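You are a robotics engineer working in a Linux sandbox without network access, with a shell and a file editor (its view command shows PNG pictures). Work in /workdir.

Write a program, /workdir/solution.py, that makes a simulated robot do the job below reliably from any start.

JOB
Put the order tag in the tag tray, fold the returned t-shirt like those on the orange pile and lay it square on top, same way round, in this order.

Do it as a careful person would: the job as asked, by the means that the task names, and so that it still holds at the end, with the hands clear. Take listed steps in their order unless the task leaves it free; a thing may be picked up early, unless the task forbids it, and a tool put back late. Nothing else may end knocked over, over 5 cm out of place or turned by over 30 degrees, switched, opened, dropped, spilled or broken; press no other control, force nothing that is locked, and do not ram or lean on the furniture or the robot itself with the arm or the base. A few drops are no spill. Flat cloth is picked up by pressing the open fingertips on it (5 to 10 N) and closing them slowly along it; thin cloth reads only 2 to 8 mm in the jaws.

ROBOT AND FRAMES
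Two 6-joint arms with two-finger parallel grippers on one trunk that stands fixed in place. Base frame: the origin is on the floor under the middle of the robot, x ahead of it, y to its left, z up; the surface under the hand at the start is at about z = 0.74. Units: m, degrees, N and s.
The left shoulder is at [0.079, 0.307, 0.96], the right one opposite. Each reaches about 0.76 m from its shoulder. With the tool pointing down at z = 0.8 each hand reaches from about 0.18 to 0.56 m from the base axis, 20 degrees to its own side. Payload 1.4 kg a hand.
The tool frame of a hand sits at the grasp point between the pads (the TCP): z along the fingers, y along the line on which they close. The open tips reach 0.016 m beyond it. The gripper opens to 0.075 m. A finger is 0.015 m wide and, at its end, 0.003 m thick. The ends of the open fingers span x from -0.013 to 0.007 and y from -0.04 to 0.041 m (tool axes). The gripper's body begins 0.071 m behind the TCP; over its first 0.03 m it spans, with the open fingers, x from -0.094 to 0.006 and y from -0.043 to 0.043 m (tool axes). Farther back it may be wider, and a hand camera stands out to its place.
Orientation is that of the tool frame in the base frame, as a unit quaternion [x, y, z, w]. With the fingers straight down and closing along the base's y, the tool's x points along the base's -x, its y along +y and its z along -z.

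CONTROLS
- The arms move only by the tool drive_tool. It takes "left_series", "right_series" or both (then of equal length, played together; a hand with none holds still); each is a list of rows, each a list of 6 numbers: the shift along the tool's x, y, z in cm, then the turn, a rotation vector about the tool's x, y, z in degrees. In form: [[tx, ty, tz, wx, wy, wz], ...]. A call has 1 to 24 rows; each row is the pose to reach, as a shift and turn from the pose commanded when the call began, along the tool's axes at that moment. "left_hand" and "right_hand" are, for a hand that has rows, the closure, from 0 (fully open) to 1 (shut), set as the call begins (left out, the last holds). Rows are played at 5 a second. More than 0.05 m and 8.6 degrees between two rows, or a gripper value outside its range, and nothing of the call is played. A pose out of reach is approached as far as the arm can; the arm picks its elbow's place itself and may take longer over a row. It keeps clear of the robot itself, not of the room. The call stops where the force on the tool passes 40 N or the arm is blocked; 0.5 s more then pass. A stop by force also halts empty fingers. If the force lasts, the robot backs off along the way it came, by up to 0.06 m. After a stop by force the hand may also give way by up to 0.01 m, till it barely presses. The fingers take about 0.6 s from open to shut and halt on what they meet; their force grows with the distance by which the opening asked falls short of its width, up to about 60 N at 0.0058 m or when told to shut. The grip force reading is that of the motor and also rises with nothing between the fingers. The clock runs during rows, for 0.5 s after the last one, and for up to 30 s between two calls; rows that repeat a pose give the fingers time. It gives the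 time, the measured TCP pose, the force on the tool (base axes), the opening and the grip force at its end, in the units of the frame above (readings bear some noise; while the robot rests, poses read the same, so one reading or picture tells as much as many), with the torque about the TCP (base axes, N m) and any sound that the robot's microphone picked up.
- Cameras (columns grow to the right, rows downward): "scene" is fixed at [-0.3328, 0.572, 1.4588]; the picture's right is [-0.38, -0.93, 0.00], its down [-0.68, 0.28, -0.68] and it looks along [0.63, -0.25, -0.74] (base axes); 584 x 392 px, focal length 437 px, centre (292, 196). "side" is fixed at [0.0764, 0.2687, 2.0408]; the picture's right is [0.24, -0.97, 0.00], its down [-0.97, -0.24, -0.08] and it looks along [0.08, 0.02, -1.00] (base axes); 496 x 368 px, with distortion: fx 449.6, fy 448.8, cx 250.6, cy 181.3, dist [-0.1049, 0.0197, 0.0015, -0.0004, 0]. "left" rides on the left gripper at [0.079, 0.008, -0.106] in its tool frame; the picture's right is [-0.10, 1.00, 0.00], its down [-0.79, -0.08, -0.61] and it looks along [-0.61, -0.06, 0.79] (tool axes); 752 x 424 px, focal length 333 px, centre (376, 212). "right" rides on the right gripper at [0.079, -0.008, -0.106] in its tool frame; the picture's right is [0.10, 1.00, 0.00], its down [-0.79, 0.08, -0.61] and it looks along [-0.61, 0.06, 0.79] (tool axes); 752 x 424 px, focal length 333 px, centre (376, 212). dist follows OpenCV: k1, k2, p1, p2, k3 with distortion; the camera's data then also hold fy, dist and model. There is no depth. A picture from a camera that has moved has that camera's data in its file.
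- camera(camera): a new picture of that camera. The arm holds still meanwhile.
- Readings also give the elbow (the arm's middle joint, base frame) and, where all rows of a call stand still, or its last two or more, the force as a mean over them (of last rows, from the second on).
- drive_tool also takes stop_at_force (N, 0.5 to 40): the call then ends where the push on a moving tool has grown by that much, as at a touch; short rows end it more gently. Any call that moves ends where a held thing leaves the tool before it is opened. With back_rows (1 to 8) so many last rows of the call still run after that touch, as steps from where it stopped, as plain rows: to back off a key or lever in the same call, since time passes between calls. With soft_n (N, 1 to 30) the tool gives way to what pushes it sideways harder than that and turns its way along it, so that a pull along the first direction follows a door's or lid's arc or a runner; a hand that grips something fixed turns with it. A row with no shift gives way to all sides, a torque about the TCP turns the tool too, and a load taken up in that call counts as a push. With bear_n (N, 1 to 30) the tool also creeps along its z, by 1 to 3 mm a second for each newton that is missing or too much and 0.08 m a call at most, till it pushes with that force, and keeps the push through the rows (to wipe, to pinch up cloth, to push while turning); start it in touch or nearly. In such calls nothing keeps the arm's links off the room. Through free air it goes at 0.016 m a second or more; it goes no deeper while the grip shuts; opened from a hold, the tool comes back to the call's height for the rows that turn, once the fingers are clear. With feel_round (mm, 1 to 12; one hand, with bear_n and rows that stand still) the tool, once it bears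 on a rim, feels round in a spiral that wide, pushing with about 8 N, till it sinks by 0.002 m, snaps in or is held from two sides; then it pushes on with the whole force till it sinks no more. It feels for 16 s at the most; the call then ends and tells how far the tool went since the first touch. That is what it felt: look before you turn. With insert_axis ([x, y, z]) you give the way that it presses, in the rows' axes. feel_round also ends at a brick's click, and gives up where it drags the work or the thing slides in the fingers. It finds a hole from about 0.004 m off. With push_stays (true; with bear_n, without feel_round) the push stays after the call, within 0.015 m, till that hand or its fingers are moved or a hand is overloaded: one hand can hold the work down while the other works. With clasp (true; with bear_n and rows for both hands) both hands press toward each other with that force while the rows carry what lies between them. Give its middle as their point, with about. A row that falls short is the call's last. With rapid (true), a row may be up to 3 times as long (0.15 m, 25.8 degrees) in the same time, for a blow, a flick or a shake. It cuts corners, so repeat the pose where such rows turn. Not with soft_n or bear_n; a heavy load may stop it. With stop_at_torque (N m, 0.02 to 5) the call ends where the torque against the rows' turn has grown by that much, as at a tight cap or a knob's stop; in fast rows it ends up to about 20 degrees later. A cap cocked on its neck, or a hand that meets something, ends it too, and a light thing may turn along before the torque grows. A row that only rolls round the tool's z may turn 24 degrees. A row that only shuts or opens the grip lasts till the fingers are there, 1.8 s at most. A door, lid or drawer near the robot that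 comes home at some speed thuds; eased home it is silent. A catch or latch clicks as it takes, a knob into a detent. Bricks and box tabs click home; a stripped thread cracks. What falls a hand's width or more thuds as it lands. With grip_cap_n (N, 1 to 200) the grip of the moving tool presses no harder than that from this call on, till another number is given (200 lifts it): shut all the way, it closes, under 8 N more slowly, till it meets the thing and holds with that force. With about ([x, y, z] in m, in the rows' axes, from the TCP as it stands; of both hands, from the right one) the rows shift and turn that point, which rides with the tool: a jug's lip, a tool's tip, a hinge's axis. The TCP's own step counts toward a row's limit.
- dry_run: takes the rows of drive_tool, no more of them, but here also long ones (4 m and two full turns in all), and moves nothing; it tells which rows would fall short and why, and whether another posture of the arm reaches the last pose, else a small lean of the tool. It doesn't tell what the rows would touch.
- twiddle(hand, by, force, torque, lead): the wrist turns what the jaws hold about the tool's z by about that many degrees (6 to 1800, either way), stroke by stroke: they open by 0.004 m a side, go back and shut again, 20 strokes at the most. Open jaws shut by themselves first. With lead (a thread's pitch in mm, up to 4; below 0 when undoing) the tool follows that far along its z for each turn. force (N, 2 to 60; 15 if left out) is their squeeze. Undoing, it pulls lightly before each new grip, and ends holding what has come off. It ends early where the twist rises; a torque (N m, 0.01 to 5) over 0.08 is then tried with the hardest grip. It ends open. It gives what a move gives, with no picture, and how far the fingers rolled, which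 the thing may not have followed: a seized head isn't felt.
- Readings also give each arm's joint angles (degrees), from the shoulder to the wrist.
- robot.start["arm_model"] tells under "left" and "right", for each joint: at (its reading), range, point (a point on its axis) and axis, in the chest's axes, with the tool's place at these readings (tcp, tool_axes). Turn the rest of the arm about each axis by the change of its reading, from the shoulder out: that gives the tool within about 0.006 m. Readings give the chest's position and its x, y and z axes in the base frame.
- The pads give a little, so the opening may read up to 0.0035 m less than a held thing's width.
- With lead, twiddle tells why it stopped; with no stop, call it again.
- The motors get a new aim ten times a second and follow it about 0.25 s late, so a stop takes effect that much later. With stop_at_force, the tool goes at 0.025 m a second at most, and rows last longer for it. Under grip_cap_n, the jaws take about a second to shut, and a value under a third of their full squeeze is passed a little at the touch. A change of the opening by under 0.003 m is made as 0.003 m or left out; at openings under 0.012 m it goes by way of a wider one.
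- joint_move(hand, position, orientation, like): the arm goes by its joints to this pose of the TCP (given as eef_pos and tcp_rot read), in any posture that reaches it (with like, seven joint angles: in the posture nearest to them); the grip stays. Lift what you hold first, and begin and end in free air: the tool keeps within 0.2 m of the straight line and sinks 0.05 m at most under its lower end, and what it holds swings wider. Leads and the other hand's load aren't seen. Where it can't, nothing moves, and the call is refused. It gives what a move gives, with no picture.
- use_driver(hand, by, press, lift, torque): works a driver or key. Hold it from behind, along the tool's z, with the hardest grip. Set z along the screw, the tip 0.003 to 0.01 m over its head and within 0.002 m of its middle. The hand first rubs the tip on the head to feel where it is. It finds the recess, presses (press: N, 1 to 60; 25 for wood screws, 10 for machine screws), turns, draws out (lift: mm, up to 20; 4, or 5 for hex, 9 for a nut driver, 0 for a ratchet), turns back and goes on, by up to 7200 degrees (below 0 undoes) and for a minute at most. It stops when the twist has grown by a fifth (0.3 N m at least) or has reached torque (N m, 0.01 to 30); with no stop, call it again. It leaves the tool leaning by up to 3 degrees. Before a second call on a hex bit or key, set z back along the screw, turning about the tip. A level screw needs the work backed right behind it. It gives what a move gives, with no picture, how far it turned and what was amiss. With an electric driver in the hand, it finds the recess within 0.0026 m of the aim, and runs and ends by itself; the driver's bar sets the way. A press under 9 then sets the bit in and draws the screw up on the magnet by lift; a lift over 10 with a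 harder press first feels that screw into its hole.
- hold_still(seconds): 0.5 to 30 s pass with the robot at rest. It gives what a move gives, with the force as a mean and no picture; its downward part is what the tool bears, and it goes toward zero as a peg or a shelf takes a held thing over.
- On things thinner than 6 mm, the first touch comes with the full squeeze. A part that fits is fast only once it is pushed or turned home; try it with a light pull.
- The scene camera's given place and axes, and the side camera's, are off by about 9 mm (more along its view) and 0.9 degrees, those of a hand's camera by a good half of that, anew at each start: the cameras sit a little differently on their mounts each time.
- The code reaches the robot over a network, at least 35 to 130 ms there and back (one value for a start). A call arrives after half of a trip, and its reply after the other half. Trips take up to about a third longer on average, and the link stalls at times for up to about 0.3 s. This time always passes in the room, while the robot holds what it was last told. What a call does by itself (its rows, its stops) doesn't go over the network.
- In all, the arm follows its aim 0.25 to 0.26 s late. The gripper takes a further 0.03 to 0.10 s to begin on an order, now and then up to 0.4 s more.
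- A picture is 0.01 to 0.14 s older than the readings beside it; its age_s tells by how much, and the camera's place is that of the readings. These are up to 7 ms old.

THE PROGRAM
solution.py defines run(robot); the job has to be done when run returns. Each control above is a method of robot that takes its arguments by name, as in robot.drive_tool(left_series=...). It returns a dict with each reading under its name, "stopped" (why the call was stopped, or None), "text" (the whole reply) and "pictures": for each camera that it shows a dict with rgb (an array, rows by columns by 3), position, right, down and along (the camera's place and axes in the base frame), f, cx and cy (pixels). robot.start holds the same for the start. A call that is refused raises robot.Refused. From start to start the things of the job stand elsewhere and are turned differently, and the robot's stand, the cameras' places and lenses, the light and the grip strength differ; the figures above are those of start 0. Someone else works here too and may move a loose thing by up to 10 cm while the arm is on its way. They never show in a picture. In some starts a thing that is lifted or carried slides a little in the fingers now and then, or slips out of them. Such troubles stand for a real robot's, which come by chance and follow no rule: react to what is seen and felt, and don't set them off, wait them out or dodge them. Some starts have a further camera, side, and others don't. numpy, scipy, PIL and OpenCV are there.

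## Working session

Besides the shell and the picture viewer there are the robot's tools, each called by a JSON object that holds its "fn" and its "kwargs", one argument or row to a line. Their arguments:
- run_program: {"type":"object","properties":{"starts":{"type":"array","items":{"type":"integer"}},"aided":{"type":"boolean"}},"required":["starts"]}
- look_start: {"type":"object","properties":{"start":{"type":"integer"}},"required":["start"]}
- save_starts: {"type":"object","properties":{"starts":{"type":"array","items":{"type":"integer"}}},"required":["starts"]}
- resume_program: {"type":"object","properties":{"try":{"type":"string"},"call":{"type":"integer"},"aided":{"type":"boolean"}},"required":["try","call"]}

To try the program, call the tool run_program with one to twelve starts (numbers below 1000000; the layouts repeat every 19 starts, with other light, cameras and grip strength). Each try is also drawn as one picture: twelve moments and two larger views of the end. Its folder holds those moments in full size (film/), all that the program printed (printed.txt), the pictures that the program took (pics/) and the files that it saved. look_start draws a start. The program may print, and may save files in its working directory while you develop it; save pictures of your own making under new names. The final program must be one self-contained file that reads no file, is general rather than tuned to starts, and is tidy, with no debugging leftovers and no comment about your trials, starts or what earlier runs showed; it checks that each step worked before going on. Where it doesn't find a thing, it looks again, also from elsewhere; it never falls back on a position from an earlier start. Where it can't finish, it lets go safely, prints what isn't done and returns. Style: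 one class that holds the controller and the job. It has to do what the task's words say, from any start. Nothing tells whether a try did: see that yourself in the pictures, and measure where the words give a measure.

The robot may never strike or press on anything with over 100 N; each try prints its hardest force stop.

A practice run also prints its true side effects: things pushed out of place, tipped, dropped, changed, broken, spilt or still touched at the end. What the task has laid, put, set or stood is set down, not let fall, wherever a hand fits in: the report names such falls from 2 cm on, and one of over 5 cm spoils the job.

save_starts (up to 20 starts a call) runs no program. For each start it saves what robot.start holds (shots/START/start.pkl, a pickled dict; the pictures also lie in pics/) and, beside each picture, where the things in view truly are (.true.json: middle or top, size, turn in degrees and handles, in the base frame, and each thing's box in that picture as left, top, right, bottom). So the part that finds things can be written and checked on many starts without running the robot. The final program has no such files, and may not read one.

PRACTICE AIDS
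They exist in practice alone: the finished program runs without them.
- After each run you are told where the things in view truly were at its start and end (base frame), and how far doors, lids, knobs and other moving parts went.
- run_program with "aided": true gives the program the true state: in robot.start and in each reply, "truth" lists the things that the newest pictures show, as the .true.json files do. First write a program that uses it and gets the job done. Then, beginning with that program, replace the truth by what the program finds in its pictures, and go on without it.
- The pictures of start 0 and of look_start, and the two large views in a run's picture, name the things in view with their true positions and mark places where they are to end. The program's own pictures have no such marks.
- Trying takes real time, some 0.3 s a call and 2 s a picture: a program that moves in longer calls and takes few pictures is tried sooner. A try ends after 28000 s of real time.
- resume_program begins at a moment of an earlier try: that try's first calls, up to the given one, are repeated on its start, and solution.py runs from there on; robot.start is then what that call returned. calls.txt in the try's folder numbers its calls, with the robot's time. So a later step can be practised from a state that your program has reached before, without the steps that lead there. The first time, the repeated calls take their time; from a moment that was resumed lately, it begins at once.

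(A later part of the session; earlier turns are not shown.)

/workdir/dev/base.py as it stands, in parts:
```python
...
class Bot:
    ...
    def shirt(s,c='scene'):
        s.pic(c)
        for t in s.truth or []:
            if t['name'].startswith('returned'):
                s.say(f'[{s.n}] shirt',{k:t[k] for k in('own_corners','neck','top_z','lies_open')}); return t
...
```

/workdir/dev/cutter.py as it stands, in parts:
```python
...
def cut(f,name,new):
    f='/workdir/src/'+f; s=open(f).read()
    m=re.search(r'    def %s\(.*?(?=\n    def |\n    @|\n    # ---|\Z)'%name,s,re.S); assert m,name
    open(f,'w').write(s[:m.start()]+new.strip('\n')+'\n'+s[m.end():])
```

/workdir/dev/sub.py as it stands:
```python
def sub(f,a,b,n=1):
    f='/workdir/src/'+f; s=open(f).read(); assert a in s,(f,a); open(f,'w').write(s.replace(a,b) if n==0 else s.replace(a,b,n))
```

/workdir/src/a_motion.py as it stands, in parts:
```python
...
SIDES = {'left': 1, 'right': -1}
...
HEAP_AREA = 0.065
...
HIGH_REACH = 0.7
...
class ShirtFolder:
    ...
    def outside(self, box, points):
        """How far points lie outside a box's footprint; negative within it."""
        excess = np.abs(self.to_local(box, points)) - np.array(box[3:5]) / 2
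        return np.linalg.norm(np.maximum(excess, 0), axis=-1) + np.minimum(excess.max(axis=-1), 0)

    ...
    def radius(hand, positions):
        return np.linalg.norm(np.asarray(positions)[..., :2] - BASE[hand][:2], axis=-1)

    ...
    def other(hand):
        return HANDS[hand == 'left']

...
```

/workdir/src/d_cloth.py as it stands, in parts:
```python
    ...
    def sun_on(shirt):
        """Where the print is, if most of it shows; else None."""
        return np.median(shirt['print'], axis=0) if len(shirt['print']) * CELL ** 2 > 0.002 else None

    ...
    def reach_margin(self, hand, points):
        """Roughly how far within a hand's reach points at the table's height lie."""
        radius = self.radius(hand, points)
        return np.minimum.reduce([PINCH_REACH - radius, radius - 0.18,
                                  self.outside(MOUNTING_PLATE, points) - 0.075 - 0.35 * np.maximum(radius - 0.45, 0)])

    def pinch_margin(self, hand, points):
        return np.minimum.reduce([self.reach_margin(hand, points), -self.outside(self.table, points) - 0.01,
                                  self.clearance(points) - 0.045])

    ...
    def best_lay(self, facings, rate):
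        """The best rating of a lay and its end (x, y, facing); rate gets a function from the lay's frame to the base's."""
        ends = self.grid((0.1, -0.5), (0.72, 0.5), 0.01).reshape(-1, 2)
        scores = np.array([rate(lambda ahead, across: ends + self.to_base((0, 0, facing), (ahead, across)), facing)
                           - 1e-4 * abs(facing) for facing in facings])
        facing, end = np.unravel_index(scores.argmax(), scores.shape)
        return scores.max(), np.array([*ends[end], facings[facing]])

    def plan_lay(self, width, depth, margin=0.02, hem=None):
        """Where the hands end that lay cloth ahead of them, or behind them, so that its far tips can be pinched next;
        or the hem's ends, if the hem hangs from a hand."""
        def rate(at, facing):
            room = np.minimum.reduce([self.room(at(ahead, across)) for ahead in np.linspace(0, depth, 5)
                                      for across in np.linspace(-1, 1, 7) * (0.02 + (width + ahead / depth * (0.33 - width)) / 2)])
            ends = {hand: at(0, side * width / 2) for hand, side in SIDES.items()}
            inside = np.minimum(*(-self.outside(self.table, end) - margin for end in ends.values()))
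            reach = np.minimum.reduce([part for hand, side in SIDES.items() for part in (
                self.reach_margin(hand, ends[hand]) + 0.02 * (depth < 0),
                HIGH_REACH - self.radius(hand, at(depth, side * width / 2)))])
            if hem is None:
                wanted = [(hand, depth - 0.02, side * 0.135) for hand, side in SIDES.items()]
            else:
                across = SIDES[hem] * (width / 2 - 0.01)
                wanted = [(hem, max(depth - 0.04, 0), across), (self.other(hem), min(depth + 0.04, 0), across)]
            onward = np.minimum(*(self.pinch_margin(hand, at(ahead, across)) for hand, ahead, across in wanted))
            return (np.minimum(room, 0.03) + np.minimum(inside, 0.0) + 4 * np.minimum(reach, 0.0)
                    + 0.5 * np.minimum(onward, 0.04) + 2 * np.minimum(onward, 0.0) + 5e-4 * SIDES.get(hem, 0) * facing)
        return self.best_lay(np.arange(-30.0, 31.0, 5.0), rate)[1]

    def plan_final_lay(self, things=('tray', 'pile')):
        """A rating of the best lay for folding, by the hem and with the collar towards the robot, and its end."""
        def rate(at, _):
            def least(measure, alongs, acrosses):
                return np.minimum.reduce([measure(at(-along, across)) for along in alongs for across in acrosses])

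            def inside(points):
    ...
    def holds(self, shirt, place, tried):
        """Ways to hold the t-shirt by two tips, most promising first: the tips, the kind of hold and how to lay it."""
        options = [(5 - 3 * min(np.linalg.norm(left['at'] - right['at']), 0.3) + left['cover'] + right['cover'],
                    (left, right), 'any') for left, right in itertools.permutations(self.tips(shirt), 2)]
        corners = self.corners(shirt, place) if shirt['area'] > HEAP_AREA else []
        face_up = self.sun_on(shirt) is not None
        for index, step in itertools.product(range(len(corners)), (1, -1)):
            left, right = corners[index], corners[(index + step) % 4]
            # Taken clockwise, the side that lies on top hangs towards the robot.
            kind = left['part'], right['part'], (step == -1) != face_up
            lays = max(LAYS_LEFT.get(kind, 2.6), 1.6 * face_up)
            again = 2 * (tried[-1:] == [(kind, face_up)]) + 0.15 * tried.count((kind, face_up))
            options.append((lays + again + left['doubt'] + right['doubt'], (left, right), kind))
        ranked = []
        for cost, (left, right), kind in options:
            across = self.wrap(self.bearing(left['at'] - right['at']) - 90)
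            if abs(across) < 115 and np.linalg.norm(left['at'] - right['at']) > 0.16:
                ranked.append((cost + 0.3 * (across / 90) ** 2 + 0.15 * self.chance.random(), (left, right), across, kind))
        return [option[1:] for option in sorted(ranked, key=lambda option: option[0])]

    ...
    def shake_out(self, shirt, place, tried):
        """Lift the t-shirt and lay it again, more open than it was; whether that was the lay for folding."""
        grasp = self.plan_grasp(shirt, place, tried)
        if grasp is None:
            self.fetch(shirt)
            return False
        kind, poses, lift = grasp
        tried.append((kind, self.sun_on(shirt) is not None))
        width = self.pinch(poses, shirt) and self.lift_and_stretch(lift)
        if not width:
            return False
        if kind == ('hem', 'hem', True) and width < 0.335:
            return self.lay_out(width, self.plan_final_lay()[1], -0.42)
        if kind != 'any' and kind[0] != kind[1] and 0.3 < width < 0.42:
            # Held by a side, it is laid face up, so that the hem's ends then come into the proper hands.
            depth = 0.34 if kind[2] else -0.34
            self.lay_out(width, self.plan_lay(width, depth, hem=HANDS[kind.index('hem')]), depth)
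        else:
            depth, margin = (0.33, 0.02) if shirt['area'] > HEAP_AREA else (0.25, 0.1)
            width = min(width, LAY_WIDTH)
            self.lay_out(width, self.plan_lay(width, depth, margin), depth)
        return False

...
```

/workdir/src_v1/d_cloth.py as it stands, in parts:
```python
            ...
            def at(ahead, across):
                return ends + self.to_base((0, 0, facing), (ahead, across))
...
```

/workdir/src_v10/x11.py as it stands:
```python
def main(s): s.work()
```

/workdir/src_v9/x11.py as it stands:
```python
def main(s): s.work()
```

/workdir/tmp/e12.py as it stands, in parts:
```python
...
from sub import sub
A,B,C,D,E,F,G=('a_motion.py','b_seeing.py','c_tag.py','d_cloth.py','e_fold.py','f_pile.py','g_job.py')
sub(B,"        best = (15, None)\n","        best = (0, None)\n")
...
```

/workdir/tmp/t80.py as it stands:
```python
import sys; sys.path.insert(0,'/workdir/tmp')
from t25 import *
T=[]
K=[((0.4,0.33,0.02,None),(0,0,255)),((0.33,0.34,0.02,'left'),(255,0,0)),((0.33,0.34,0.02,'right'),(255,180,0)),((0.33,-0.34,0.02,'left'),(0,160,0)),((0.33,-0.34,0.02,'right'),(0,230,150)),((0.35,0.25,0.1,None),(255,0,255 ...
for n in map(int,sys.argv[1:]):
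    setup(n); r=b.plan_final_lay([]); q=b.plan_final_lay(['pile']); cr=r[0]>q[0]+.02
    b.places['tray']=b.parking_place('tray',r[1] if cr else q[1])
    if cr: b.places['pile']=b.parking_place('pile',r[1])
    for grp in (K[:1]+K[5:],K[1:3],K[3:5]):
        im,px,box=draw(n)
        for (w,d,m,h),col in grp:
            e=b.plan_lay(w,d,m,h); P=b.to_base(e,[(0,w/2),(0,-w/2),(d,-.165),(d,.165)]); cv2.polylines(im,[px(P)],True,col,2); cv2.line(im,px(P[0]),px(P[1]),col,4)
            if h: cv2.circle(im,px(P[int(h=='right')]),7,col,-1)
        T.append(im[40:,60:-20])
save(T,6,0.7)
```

View /workdir/tmp/m.png

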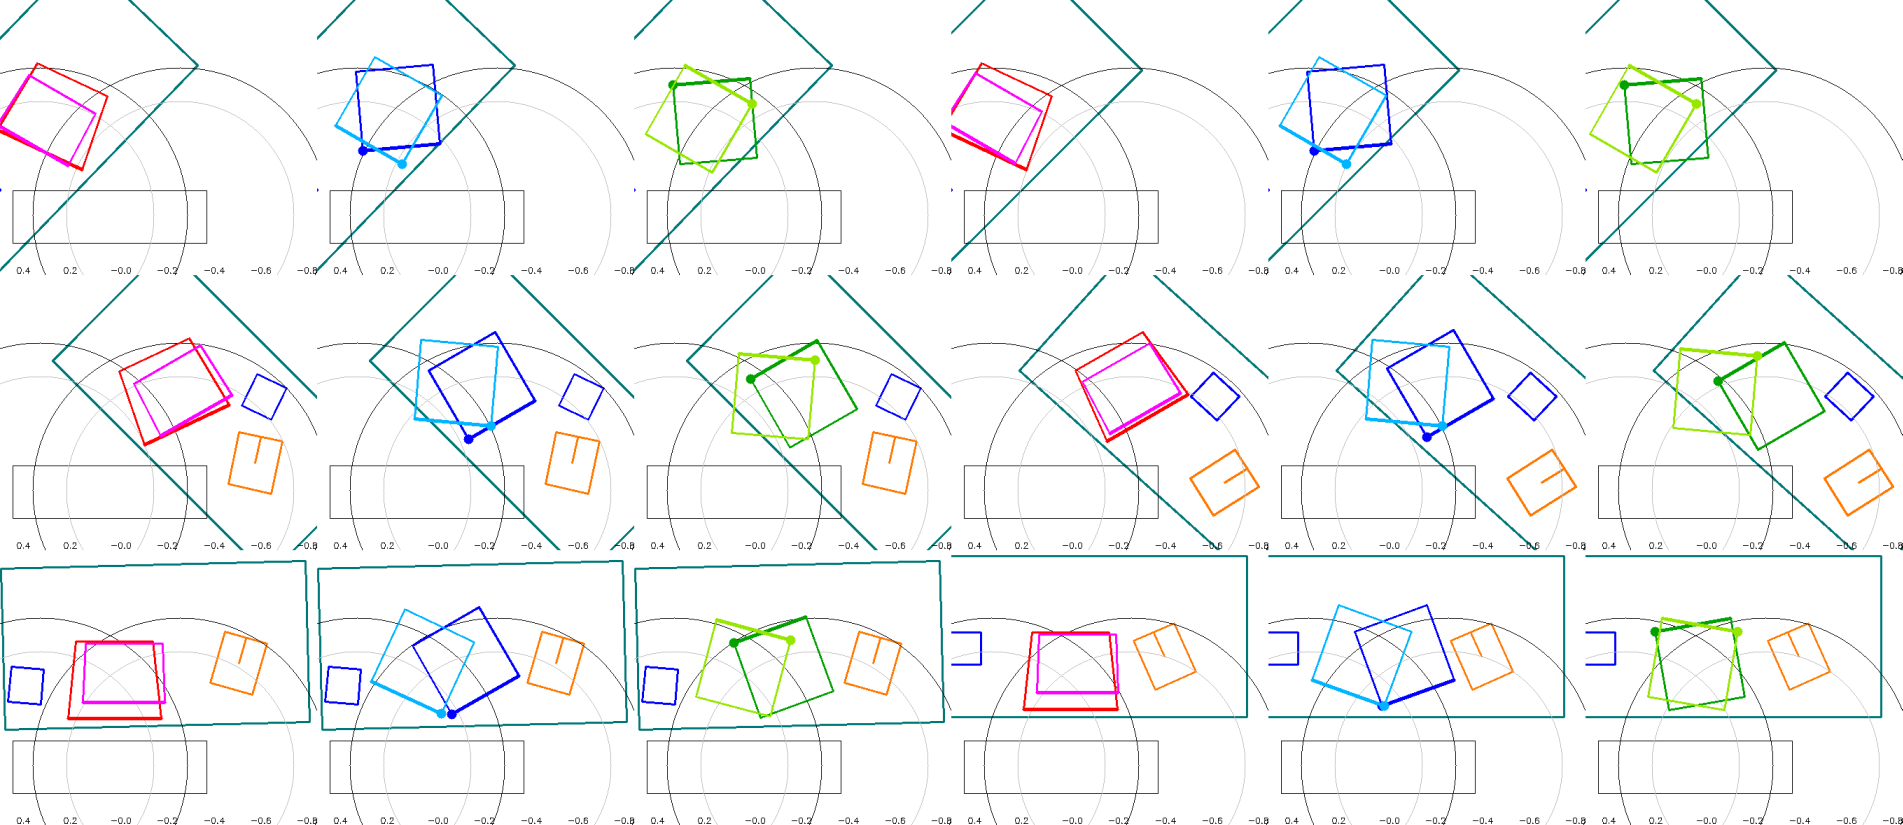

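```bash
cd /workdir/dev && export OMP_NUM_THREADS=1 && cat > /tmp/e2.py <<'EOF'
from sub import sub
from cutter import cut
cut('d_cloth.py','plan_lay','''
    def plan_lay(self, width, depth, margin=0.02, hem=None):
        """Where the hands end that lay cloth ahead of them, or behind them, so that its far tips can be pinched next;
        or the hem's ends, if the hem hangs from a hand."""
        covered = [(ahead, across * (0.02 + (width + ahead / depth * (0.33 - width)) / 2))
                   for ahead in np.linspace(0, depth, 5) for across in np.linspace(-1, 1, 7)]
        if hem is None:
            wanted = [(hand, depth - 0.01, side * 0.135) for hand, side in SIDES.items()]
            covered += [(-0.035, across) for across in (-0.1, 0.1)]
        else:
            across = SIDES[hem] * (width / 2 - 0.01)
            wanted = [(hem, max(depth - 0.04, 0), across), (self.other(hem), min(depth + 0.04, 0), across)]
            covered += [(share * depth, -SIDES[hem] * (width / 2 + 0.08)) for share in (0.25, 0.5, 0.75)]

        def rate(at, facing):
            room = np.minimum.reduce([self.room(at(*spot)) for spot in covered])
            ends = {hand: at(0, side * width / 2) for hand, side in SIDES.items()}
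            inside = np.minimum(*(-self.outside(self.table, end) - margin for end in ends.values()))
            reach = np.minimum.reduce([part for hand, side in SIDES.items() for part in (
                self.reach_margin(hand, ends[hand]) + 0.02 * (depth < 0),
                HIGH_REACH - self.radius(hand, at(depth, side * width / 2)))])
            onward = np.minimum(*(self.pinch_margin(hand, at(ahead, across)) for hand, ahead, across in wanted))
            return (np.minimum(room, 0.03) + 5 * np.minimum(room + 0.025, 0) + np.minimum(inside, 0.0) + 8 * np.minimum(reach, 0.0)
                    + 0.5 * np.minimum(onward, 0.04) + 2 * np.minimum(onward, 0.0) + 0.1 * np.minimum(room, onward)
                    + 5e-4 * SIDES.get(hem, 0) * facing)
        return self.best_lay(np.arange(-40.0, 41.0, 5.0), rate)[1]
''')
sub('d_cloth.py',"""again = 2 * (tried[-1:] == [(kind, face_up)]) + 0.15 * tried.count((kind, face_up))""","""again = 2 * (tried[-1:] == [kind]) + 0.1 * tried.count(kind)""")
sub('d_cloth.py',"""        tried.append((kind, self.sun_on(shirt) is not None))
""","""        tried.append(kind)
""")
sub('d_cloth.py',"""            depth, margin = (0.33, 0.02) if shirt['area'] > HEAP_AREA else (0.25, 0.1)
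""","""            # Only after a lay by the sleeves, face down, do the far tips matter more than the near ones.
            depth, margin = (0.33, 0.02) if kind == ('sleeve', 'sleeve', False) else (0.28, 0.08)
""")
EOF
PYTHONPATH=. python /tmp/e2.py; cd .. && ./mk.sh src/x11.py; cd dev; sed -i 's/(0.35,0.25,0.1,None)/(0.38,0.28,0.08,None)/' ../tmp/t80.py; python ../tmp/t80.py 0 7 1 6 5 9
```

```text
(no output)
```

View /workdir/tmp/m.png

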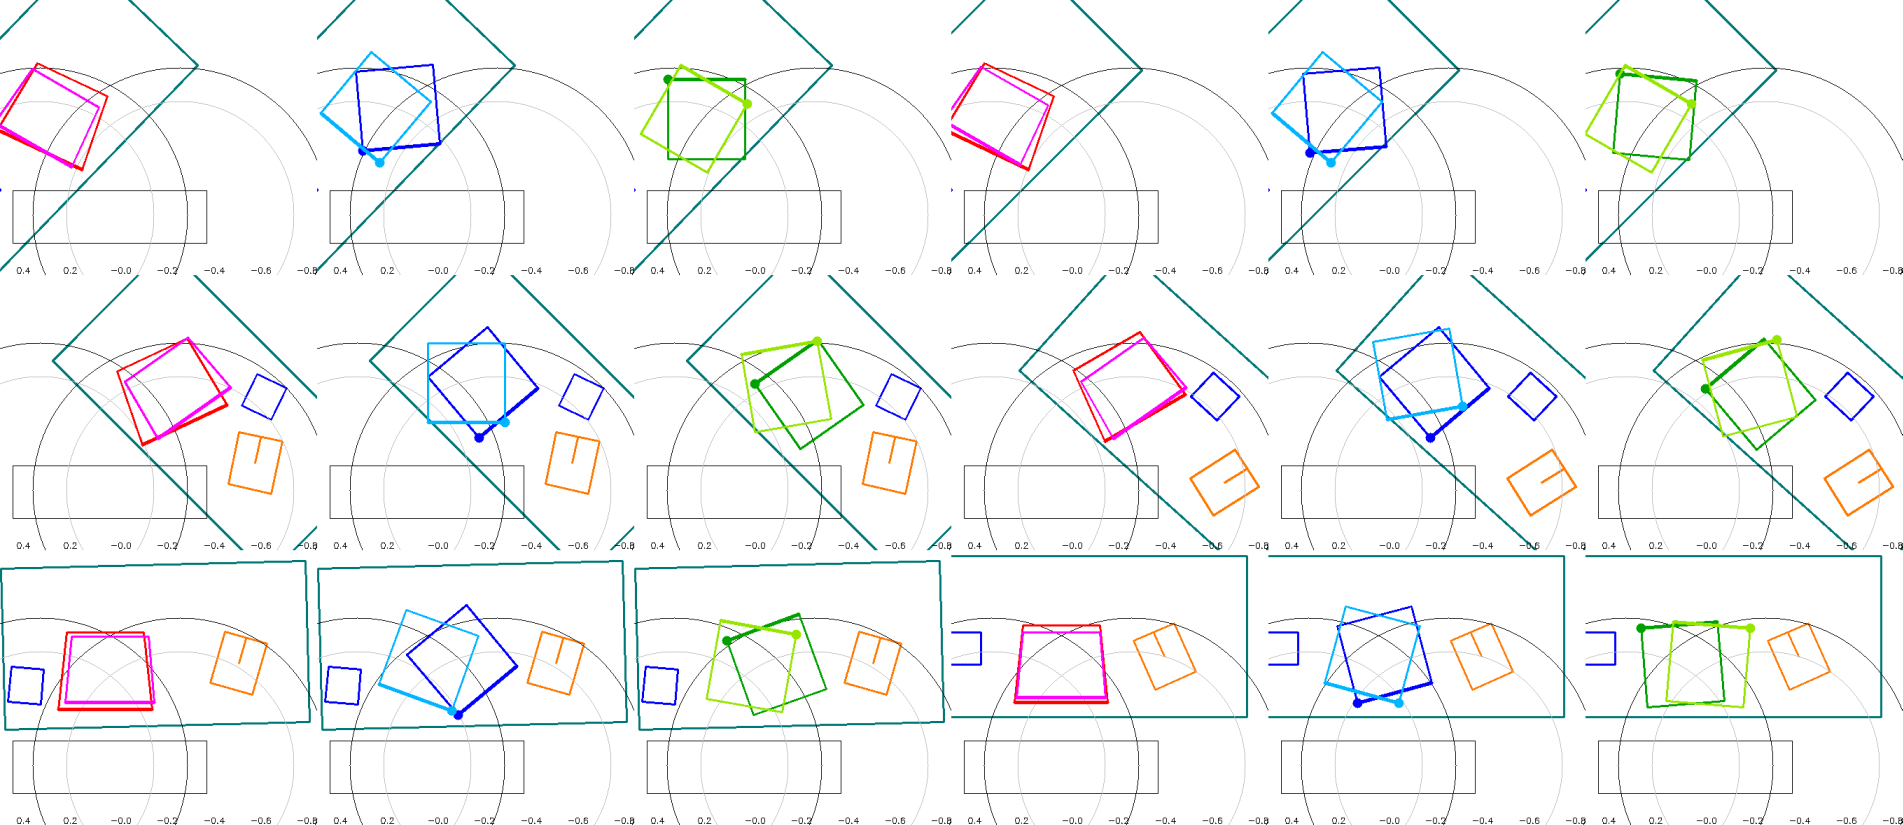

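```bash
cd /workdir/dev && export OMP_NUM_THREADS=1 && cat > /tmp/e3.py <<'EOF'
from sub import sub
sub('d_cloth.py',"np.arange(-40.0, 41.0, 5.0), rate)[1]","np.arange(-30.0, 31.0, 5.0), rate)[1]")
sub('d_cloth.py',"""            depth, margin = (0.33, 0.02) if kind == ('sleeve', 'sleeve', False) else (0.28, 0.08)
""","""            margin = 0.02 if kind == ('sleeve', 'sleeve', False) else 0.09
            depth = 0.33 if shirt['area'] > HEAP_AREA else 0.25
""")
EOF
PYTHONPATH=. python /tmp/e3.py; cd .. && ./mk.sh src/x11.py; for n in 59 75 61 64; do echo == $n; dev/tr.sh 037_start$n 170 | awk '/FLAT/{p=1} /SLID|pile to/{p=0} p' | head -5 >/dev/null; grep -E "pinch|EMPTY|FLAT|STRIP|PACKET|STOP|SHORT" runs/037_start$n/trace.txt | awk '/FLAT/{p=1} p' | cut -c1-150 | head -48; done
```

```text
== 59
[381] t=560/2538 FLAT [ 6.6900e-01 -1.0000e-03  1.8021e+02]
[392] t=580/2635 pinch left [ 0.354 -0.169] shift [ 3. -8.] miss [0. 1. 3.] tilt 36 w 0.002
[392] t=580/2635 pinch right [ 0.629 -0.14 ] shift [-11.  -8.] miss [ 9.  3. -4.] tilt 36 w 0.003
[419] t=625/2806 pinch left [0.629 0.141] shift [-1.  2.] miss [-0. -2. -0.] tilt 36 w 0.002
[419] t=625/2806 pinch right [0.346 0.186] shift [-2. -7.] miss [1. 3. 2.] tilt 36 w 0.002
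[436] t=646/2865 STRIP
[444] t=659/2906 EMPTY ['left']
[446] t=661/2918 pinch left [0.266 0.072] shift [ 1. -0.] miss [-0. 10. 28.] tilt 28 w 0.038
[446] t=661/2918 pinch right [ 0.278 -0.079] shift [ 0. -6.] miss [ 2. -6.  3.] tilt 36 w 0.002
[461] t=679/2952 PACKET False [ 0.457 -0.002  1.115  0.396  0.188] out 0.019 sun None
[470] t=694/2993 EMPTY ['left']
[472] t=696/3004 pinch left [0.275 0.075] shift [-4. 11.] miss [-4. 13. 27.] tilt 36 w 0.038
[472] t=696/3004 pinch right [ 0.283 -0.078] shift [ -1. -10.] miss [ 1. -6.  1.] tilt 28 w 0.002
[487] t=712/3032 PACKET False [ 0.456 -0.003  1.342  0.394  0.188] out 0.021 sun None
[496] t=726/3070 EMPTY ['left']
[498] t=728/3082 pinch left [0.276 0.074] shift [-4. 13.] miss [-3. 13. 29.] tilt 36 w 0.038
[498] t=728/3082 pinch right [ 0.286 -0.078] shift [ -1. -11.] miss [-4. -7.  0.] tilt 28 w 0.002
[513] t=745/3113 PACKET False [ 0.456 -0.002  1.401  0.393  0.188] out 0.022 sun None
[522] t=759/3160 EMPTY ['left']
[524] t=761/3175 pinch left [0.279 0.074] shift [-4. 13.] miss [-4. 13. 28.] tilt 36 w 0.038
[524] t=761/3175 pinch right [ 0.289 -0.078] shift [ -0. -12.] miss [ 0. -6.  0.] tilt 28 w 0.002
[539] t=778/3214 PACKET False [ 0.458 -0.003  0.989  0.397  0.187] out 0.018 sun None
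[548] t=796/3284 pinch left [0.285 0.072] shift [-2.  8.] miss [2. 5. 2.] tilt 28 w 0.004
[548] t=796/3284 pinch right [ 0.292 -0.079] shift [ -0. -13.] miss [-2. -7.  1.] tilt 36 w 0.002
[565] t=819/3357 PACKET True [ 0.574 -0.002 -1.545  0.198  0.182] out 0.004 sun None
[767] t=1124/3832 pinch left [0.487 0.075] shift [-2.  7.] miss [1. 4. 3.] tilt 12 w 0.003
[767] t=1124/3832 pinch right [ 0.48  -0.078] shift [-1. -7.] miss [4. 1. 2.] tilt 20 w 0.005
[946] t=1380/4240 pinch left [0.547 0.158] shift [-1.  3.] miss [-2. -0.  1.] tilt 12 w 0.006
[946] t=1380/4240 pinch right [ 0.539 -0.047] shift [-4. -3.] miss [ 5.  5. -6.] tilt 20 w 0.004
[978] t=1423/4411 pinch left [0.439 0.061] shift [-0.  4.] miss [-2. -3.  1.] tilt 4 w 0.002
[978] t=1423/4411 pinch right [ 0.29  -0.269] shift [-1. -3.] miss [0. 3. 1.] tilt 4 w 0.004
[1010] t=1472/4558 pinch left [0.498 0.032] shift [1. 2.] miss [-4.  1. -1.] tilt 12 w 0.004
[1010] t=1472/4558 pinch right [ 0.496 -0.272] shift [-4. -5.] miss [-0. -1. -5.] tilt 4 w 0.004
    r=super().spread(*a); s.state('flat'); s.say('FLAT',r[1]); return r
    r=super().spread(*a); s.state('flat'); s.say('FLAT',r[1]); return r
== 75
[218] t=297/980 FLAT [7.1300e-01 1.0000e-03 1.8148e+02]
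[226] t=309/1025 pinch right [ 0.653 -0.142] shift [-4. -7.] miss [ 9.  2. -2.] tilt 36 w 0.003
[251] t=340/1119 pinch right [ 0.428 -0.204] shift [-4. -8.] miss [-3.  0.  1.] tilt 36 w 0.001
[252] t=341/1128 STOP stopped in row 3 (right hand): the held thing left the tool; the commanded pose is now the measured one
[252] t=341/1128 SHORT right cmd [ 0.417 -0.     0.776] read [ 0.423 -0.171  0.807] 37.009 [0.6, 0.4, -2.1]
[274] t=370/1200 pinch right [ 0.433 -0.212] shift [-2. -8.] miss [-3.  1.  1.] tilt 36 w 0.003
[302] t=410/1309 EMPTY ['left']
[304] t=413/1324 pinch left [0.627 0.148] shift [-2.  6.] miss [-14.   7.  22.] tilt 36 w 0.036
[304] t=413/1324 pinch right [0.386 0.191] shift [ 0. -3.] miss [1. 1. 4.] tilt 36 w 0.003
[331] t=451/1405 EMPTY ['left']
[333] t=453/1421 pinch left [0.63  0.152] shift [-1.  7.] miss [-10.   6.  22.] tilt 36 w 0.036
[333] t=453/1421 pinch right [0.398 0.193] shift [ 1. -2.] miss [1. 0. 4.] tilt 36 w 0.002
[358] t=489/1510 pinch left [0.655 0.141] shift [-6.  1.] miss [ 7. -2. -3.] tilt 36 w 0.002
[382] t=520/1606 pinch left [0.45  0.197] shift [-4.  2.] miss [-3. -2. -1.] tilt 36 w 0.002
[399] t=540/1659 STRIP
[407] t=554/1705 EMPTY ['left']
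[409] t=556/1721 pinch left [0.325 0.067] shift [ 2. -1.] miss [-2. 10. 29.] tilt 36 w 0.038
[409] t=556/1721 pinch right [ 0.332 -0.078] shift [-0. -3.] miss [ 2. -5.  3.] tilt 36 w 0.002
[424] t=573/1752 PACKET False [ 5.240e-01 -2.000e-03  2.167e+00  3.930e-01  2.020e-01] out 0.021 sun None
[433] t=588/1791 EMPTY ['left', 'right']
[435] t=590/1798 pinch left [0.322 0.066] shift [ 3. 10.] miss [ 1. 14. 26.] tilt 36 w 0.038
[435] t=590/1798 pinch right [ 0.332 -0.075] shift [ -1. -12.] miss [ -4. -12.  28.] tilt 36 w 0.038
[450] t=606/1817 PACKET False [ 5.260e-01 -2.000e-03  2.128e+00  3.880e-01  2.020e-01] out 0.026 sun None
[459] t=621/1862 EMPTY ['left', 'right']
[461] t=623/1868 pinch left [0.325 0.067] shift [3. 8.] miss [ 0. 13. 27.] tilt 36 w 0.038
[461] t=623/1868 pinch right [ 0.337 -0.077] shift [ -0. -10.] miss [ -0. -10.  29.] tilt 36 w 0.038
[476] t=639/1887 PACKET False [ 0.527 -0.002  1.847  0.388  0.201] out 0.026 sun None
[485] t=655/1945 EMPTY ['left']
[487] t=657/1957 pinch left [0.328 0.067] shift [3. 9.] miss [ 2. 12. 27.] tilt 36 w 0.038
[487] t=657/1957 pinch right [ 0.338 -0.075] shift [ -1. -11.] miss [-2. -8.  1.] tilt 36 w 0.001
[502] t=673/1986 PACKET False [ 0.528 -0.003  1.796  0.386  0.202] out 0.029 sun None
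[511] t=688/2030 EMPTY ['left']
[513] t=690/2045 pinch left [0.332 0.067] shift [ 3. 10.] miss [-2. 15. 25.] tilt 36 w 0.038
[513] t=690/2045 pinch right [ 0.342 -0.075] shift [  0. -11.] miss [-5. -9.  1.] tilt 36 w 0.001
[528] t=711/2103 PACKET False [ 5.280e-01 -2.000e-03  2.213e+00  3.860e-01  2.030e-01] out 0.029 sun None
[558] t=744/2176 pinch left [0.339 0.058] shift [-4. -0.] miss [-1. -4.  1.] tilt 28 w 0.004
[558] t=744/2176 pinch right [ 0.382 -0.076] shift [-2. -2.] miss [-1.  2.  1.] tilt 4 w 0.004
[566] t=762/2324 SHORT left cmd [0.293 0.099 0.834] read [0.293 0.098 0.783] 0.691 [0.5, 0.3, -0.4]
[566] t=762/2324 SHORT right cmd [ 0.294 -0.08   0.833] read [ 0.293 -0.078  0.796] 0.286 [0.3, -0.1, -0.9]
[588] t=788/2384 pinch left [0.306 0.072] shift [-0.  3.] miss [ 3. -2. -0.] tilt 20 w 0.003
[588] t=788/2384 pinch right [ 0.293 -0.071] shift [-0. -3.] miss [2. 3. 1.] tilt 4 w 0.004
[620] t=839/2645 pinch left [0.662 0.131] shift [ 5. -1.] miss [ 5. -2. -3.] tilt 36 w 0.004
[620] t=839/2645 pinch right [ 0.636 -0.098] shift [ 2. -5.] miss [11.  1. -3.] tilt 36 w 0.003
[653] t=896/2905 pinch left [0.384 0.156] shift [-2.  2.] miss [ 1. -6. -4.] tilt 4 w 0.005
[653] t=896/2905 pinch right [ 0.383 -0.204] shift [-1. -7.] miss [-0.  4. -1.] tilt 4 w 0.004
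[687] t=949/3123 pinch left [0.628 0.176] shift [-4.  2.] miss [ 4. -3. -4.] tilt 28 w 0.003
[687] t=949/3123 pinch right [ 0.629 -0.1  ] shift [-3. -7.] miss [11.  9. -2.] tilt 36 w 0.004
[710] t=986/3268 FLAT [  0.709  -0.    178.947]
== 61
[412] t=590/2699 FLAT [6.69000e-01 1.40000e-02 1.82255e+02]
[423] t=610/2793 pinch left [ 0.338 -0.165] shift [  3. -23.] miss [2. 0. 3.] tilt 36 w 0.002
[423] t=610/2793 pinch right [ 0.639 -0.131] shift [-11. -11.] miss [ 7.  6. -5.] tilt 36 w 0.002
[426] t=615/2828 SHORT right cmd [0.607 0.029 0.785] read [ 0.611 -0.     0.791] 10.208 [3.0, 0.6, 1.1]
[447] t=641/2892 pinch right [ 0.377 -0.107] shift [0. 0.] miss [-2.  1. -0.] tilt 4 w 0.004
[472] t=673/2978 pinch right [ 0.382 -0.107] shift [0. 1.] miss [-3.  1.  0.] tilt 12 w 0.004
[497] t=704/3053 pinch right [ 0.385 -0.103] shift [-0.  0.] miss [-1.  1. -1.] tilt 4 w 0.004
[522] t=736/3132 pinch right [ 0.387 -0.102] shift [0. 0.] miss [-3.  1.  0.] tilt 12 w 0.004
[547] t=767/3221 pinch right [ 0.389 -0.102] shift [-1.  1.] miss [-2.  1.  0.] tilt 12 w 0.004
[596] t=829/3366 pinch left [0.336 0.165] shift [-3.  1.] miss [ 0. -1. -0.] tilt 4 w 0.003
[596] t=829/3366 pinch right [ 0.308 -0.109] shift [-2.  3.] miss [ 1.  3. -1.] tilt 4 w 0.004
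[629] t=880/3559 pinch left [0.588 0.054] shift [-11.   1.] miss [ 1. -4. -0.] tilt 28 w 0.003
[629] t=880/3559 pinch right [ 0.641 -0.208] shift [-9. -7.] miss [10.  1. -5.] tilt 28 w 0.004
    r=super().spread(*a); s.state('flat'); s.say('FLAT',r[1]); return r
    r=super().spread(*a); s.state('flat'); s.say('FLAT',r[1]); return r
== 64
[537] t=854/2522 FLAT [6.77000e-01 1.03000e-01 1.52063e+02]
[546] t=873/2599 pinch left [0.331 0.094] shift [-13.  -6.] miss [-0.  3.  4.] tilt 4 w 0.004
[546] t=873/2599 pinch right [ 0.579 -0.007] shift [ 5. -4.] miss [2. 4. 0.] tilt 36 w 0.002
[570] t=901/2705 pinch left [0.668 0.268] shift [ 2. -1.] miss [ 2. -1.  6.] tilt 36 w 0.002
[593] t=927/2780 pinch left [0.479 0.388] shift [-4. -0.] miss [-3. -1.  4.] tilt 4 w 0.004
[610] t=946/2832 STRIP
[618] t=962/2901 pinch left [0.353 0.347] shift [-7.  1.] miss [6. 2. 5.] tilt 20 w 0.001
[618] t=962/2901 pinch right [0.303 0.214] shift [3. 3.] miss [ 3. -1.  5.] tilt 36 w 0.003
[635] t=985/2969 PACKET False [  0.58    0.163 -25.846   0.227   0.208] out 0.008 sun None
[666] t=1025/3079 pinch left [0.674 0.188] shift [-4.  2.] miss [5. 2. 6.] tilt 36 w 0.004
[666] t=1025/3079 pinch right [0.488 0.114] shift [0. 1.] miss [0. 7. 3.] tilt 36 w 0.006
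[698] t=1077/3360 pinch left [0.381 0.427] shift [-1. -2.] miss [-2. -3.  3.] tilt 4 w 0.004
[698] t=1077/3360 pinch right [0.285 0.184] shift [ 1. -6.] miss [ 2.  4. 10.] tilt 12 w 0.004
[732] t=1134/3597 pinch left [0.421 0.47 ] shift [-3. -0.] miss [-1. -2.  2.] tilt 4 w 0.004
[732] t=1134/3597 pinch right [0.398 0.108] shift [ 7. -9.] miss [-2.  3.  2.] tilt 20 w 0.002
[779] t=1208/3844 pinch left [0.568 0.27 ] shift [-1.  0.] miss [-1.  2.  3.] tilt 12 w 0.004
[779] t=1208/3844 pinch right [0.294 0.173] shift [-1. -5.] miss [3. 5. 4.] tilt 4 w 0.003
[792] t=1241/4003 SHORT right cmd [ 0.241 -0.473  1.04 ] read [ 0.224 -0.486  1.01 ] 3.18 [1.4, -1.1, 0.2]
[811] t=1265/4023 SHORT right cmd [0.233 0.159 0.756] read [0.236 0.16  0.799] 0.193 [0.4, -0.3, 0.2]
[815] t=1273/4065 pinch left [0.379 0.434] shift [-4.  0.] miss [ 0. -1.  4.] tilt 4 w 0.004
[815] t=1273/4065 pinch right [0.24  0.146] shift [-7. -0.] miss [4. 5. 9.] tilt 12 w 0.001
[829] t=1304/4186 SHORT right cmd [ 0.241 -0.473  1.04 ] read [ 0.228 -0.485  1.008] 3.236 [1.6, -1.8, -0.1]
    r=super().spread(*a); s.state('flat'); s.say('FLAT',r[1]); return r
    r=super().spread(*a); s.state('flat'); s.say('FLAT',r[1]); return r
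```

```bash
cd /workdir && cat tmp/t63.py; cat dev/folds.py
```

```text
import sys; sys.path.insert(0,'/workdir/dev')
from rep import *
R=[]
for d in sorted(sum([glob.glob(f'/workdir/runs/{r}_start*') for r in sys.argv[1:]],[])):
    if d.endswith('037_start58'): continue
    L=Log(d,-1); b=L.b; N=sorted(L.by); flats=[n for n,t,x in L.states if t=='flat']; ends=[n for n,t,x in L.states if t in('packet','end')]
    for n in N:
        e=L.by[n]
        if e[1]!='drive_tool' or 'bear_n' not in e[2] or not(e[2].get('left_hand')==1 or e[2].get('right_hand')==1): continue
        if d.endswith('037_start66') and n>1000: continue
        prev=L.by[n-1][3]
        st=[(m,t) for m,t,x in L.states if m<n and t in('flat','strip','packet','slid','laid','fold_and_pile','put_tag_in_tray')]
        phase=st[-1][1] if st else '?'
        for h in M.HANDS:
            if h+'_series' not in e[2]: continue
            b.reading=e[3]; p,A=b.actual(h); tilt=np.degrees(np.arccos(-A[2,2])); fw=np.sign(-A[2,0])
            R.append((d[-11:],n,phase,h,prev[h+'_grip_width'],tilt*fw,e[3][h+'_grip_width'],prev[h+'_wrist_force'][2],e[3][h+'_wrist_force'][2],b.radius(h,p),(p+.015*A[:,2])[2]-.74,np.degrees(np.arcsin(A[2,1]))))
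pickle.dump(R,open('/workdir/tmp/pinches.pkl','wb'))
import collections
C=collections.defaultdict(lambda:[0,0])
for r in R:
    k=(round(r[4]/.01)*10,int(round(r[5]/8)*8)); C[k][0]+=1; C[k][1]+=r[6]<.0008
for o in sorted({k[0] for k in C}): print(o,{k[1]:f'{v[1]}/{v[0]}' for k,v in sorted(C.items()) if k[0]==o})
for r in R:
    if r[6]<.0008 and r[4]<.035: print(*[round(x,3) if isinstance(x,float) else x for x in r])
"""folds.py RUN starts [res]: the looks from FLAT on, one row per fold"""
from seq import *
R=[]; res=float(sys.argv[3]) if len(sys.argv)>3 else 0.0018; cols=int(sys.argv[4]) if len(sys.argv)>4 else 6
for s in sys.argv[2].split(','):
    d=f'/workdir/runs/{sys.argv[1]}_start{s}'; L=Log(d,-1); N=[n for n,t,x in L.data if t=='shirt']; P=panels(d,res=res,size=0.54)
    for n in [n for n,t,x in L.states if t=='flat']:
        i=max(k for k,m in enumerate(N) if m<=n); stop=min([m for m,t,x in L.states if m>n and t in('flat','slid','laid','end')]+[1e9])
        r=[P[k]() for k in range(i,len(N)) if N[k]<=stop][:cols]; R+=r+[0*r[0]]*(cols-len(r))
save(R,cols)
```

```bash
cd /workdir/dev && export OMP_NUM_THREADS=1 && python ../tmp/t63.py 034 036 037 2>&1 | cut -c1-200
```

```text
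30 {-24: '0/1', -16: '0/1', -8: '0/1', 0: '0/5', 8: '0/3', 16: '1/3', 24: '3/10', 32: '6/17', 40: '18/125'}
40 {-32: '0/5', -24: '1/15', -16: '3/20', -8: '10/210', 0: '2/28', 8: '15/49', 16: '23/65', 24: '8/49', 32: '8/72', 40: '14/159', 48: '1/1'}
50 {-32: '0/1', -24: '1/6', -16: '3/7', -8: '10/11', 0: '9/12', 8: '7/8', 16: '21/27', 24: '6/13', 32: '7/15', 40: '1/8'}
60 {-24: '1/1', -16: '3/3', -8: '11/11', 0: '5/5', 8: '11/11', 16: '18/18', 24: '6/7', 32: '2/3', 40: '2/2'}
70 {32: '1/1'}
034_start21 440 strip right 0.035 32.757 0.0 12.0 10.5 0.304 -0.0 1.594
034_start22 315 flat left 0.028 36.699 0.0 4.7 6.9 0.608 0.001 -0.683
034_start22 346 strip left 0.035 20.601 0.0 9.8 8.7 0.356 0.004 1.091
034_start24 415 flat left 0.028 37.068 0.0 4.8 8.0 0.609 -0.001 0.117
034_start27 329 strip left 0.035 20.358 0.0 9.0 7.1 0.287 0.002 1.966
034_start27 329 strip right 0.035 20.562 0.0 7.3 8.9 0.4 -0.002 -0.65
034_start37 356 flat left 0.028 33.384 0.0 4.6 5.5 0.604 -0.004 -2.198
034_start37 389 flat left 0.028 36.943 0.0 5.9 9.8 0.624 -0.003 -0.256
034_start37 428 strip left 0.035 19.84 0.0 8.7 8.7 0.36 -0.001 0.182
036_start41 365 flat left 0.028 36.811 0.0 4.6 7.3 0.616 -0.003 -0.043
036_start48 492 packet right 0.035 36.002 0.0 9.3 8.4 0.301 -0.001 1.033
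036_start51 276 strip left 0.035 36.572 0.0 6.6 9.8 0.288 0.005 0.506
036_start56 298 flat left 0.028 35.089 0.0 4.8 6.1 0.609 -0.005 -1.412
037_start59 444 strip left 0.03 28.198 0.0 8.6 11.9 0.307 0.003 0.828
037_start59 470 packet left 0.03 34.127 0.0 7.9 10.7 0.292 0.002 -0.931
037_start59 496 packet left 0.03 34.292 0.0 12.8 3.6 0.294 0.002 -1.084
037_start59 522 packet left 0.03 36.021 0.0 8.0 10.2 0.294 0.002 -0.369
037_start66 377 flat left 0.028 36.963 0.0 4.9 6.5 0.611 -0.002 -0.502
037_start66 406 flat left 0.028 36.702 0.0 6.8 7.9 0.588 -0.002 -0.212
037_start75 302 flat left 0.028 36.86 0.0 7.3 8.5 0.585 -0.003 -0.008
037_start75 331 flat left 0.028 36.469 0.0 4.5 7.4 0.588 -0.004 -0.378
037_start75 407 strip left 0.03 36.16 0.0 6.1 9.5 0.353 0.002 0.413
037_start75 433 packet left 0.03 36.125 0.0 9.3 9.5 0.34 -0.001 -0.842
037_start75 433 packet right 0.03 36.246 0.0 4.0 1.3 0.338 0.002 0.46
037_start75 459 packet left 0.03 36.405 0.0 10.6 11.9 0.344 -0.001 -0.621
037_start75 459 packet right 0.03 36.081 0.0 5.5 9.6 0.343 0.001 0.063
037_start75 485 packet left 0.03 36.121 0.0 10.5 9.6 0.345 -0.001 -0.734
037_start75 511 packet left 0.03 36.298 0.0 11.7 5.1 0.349 -0.0 -0.602
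```

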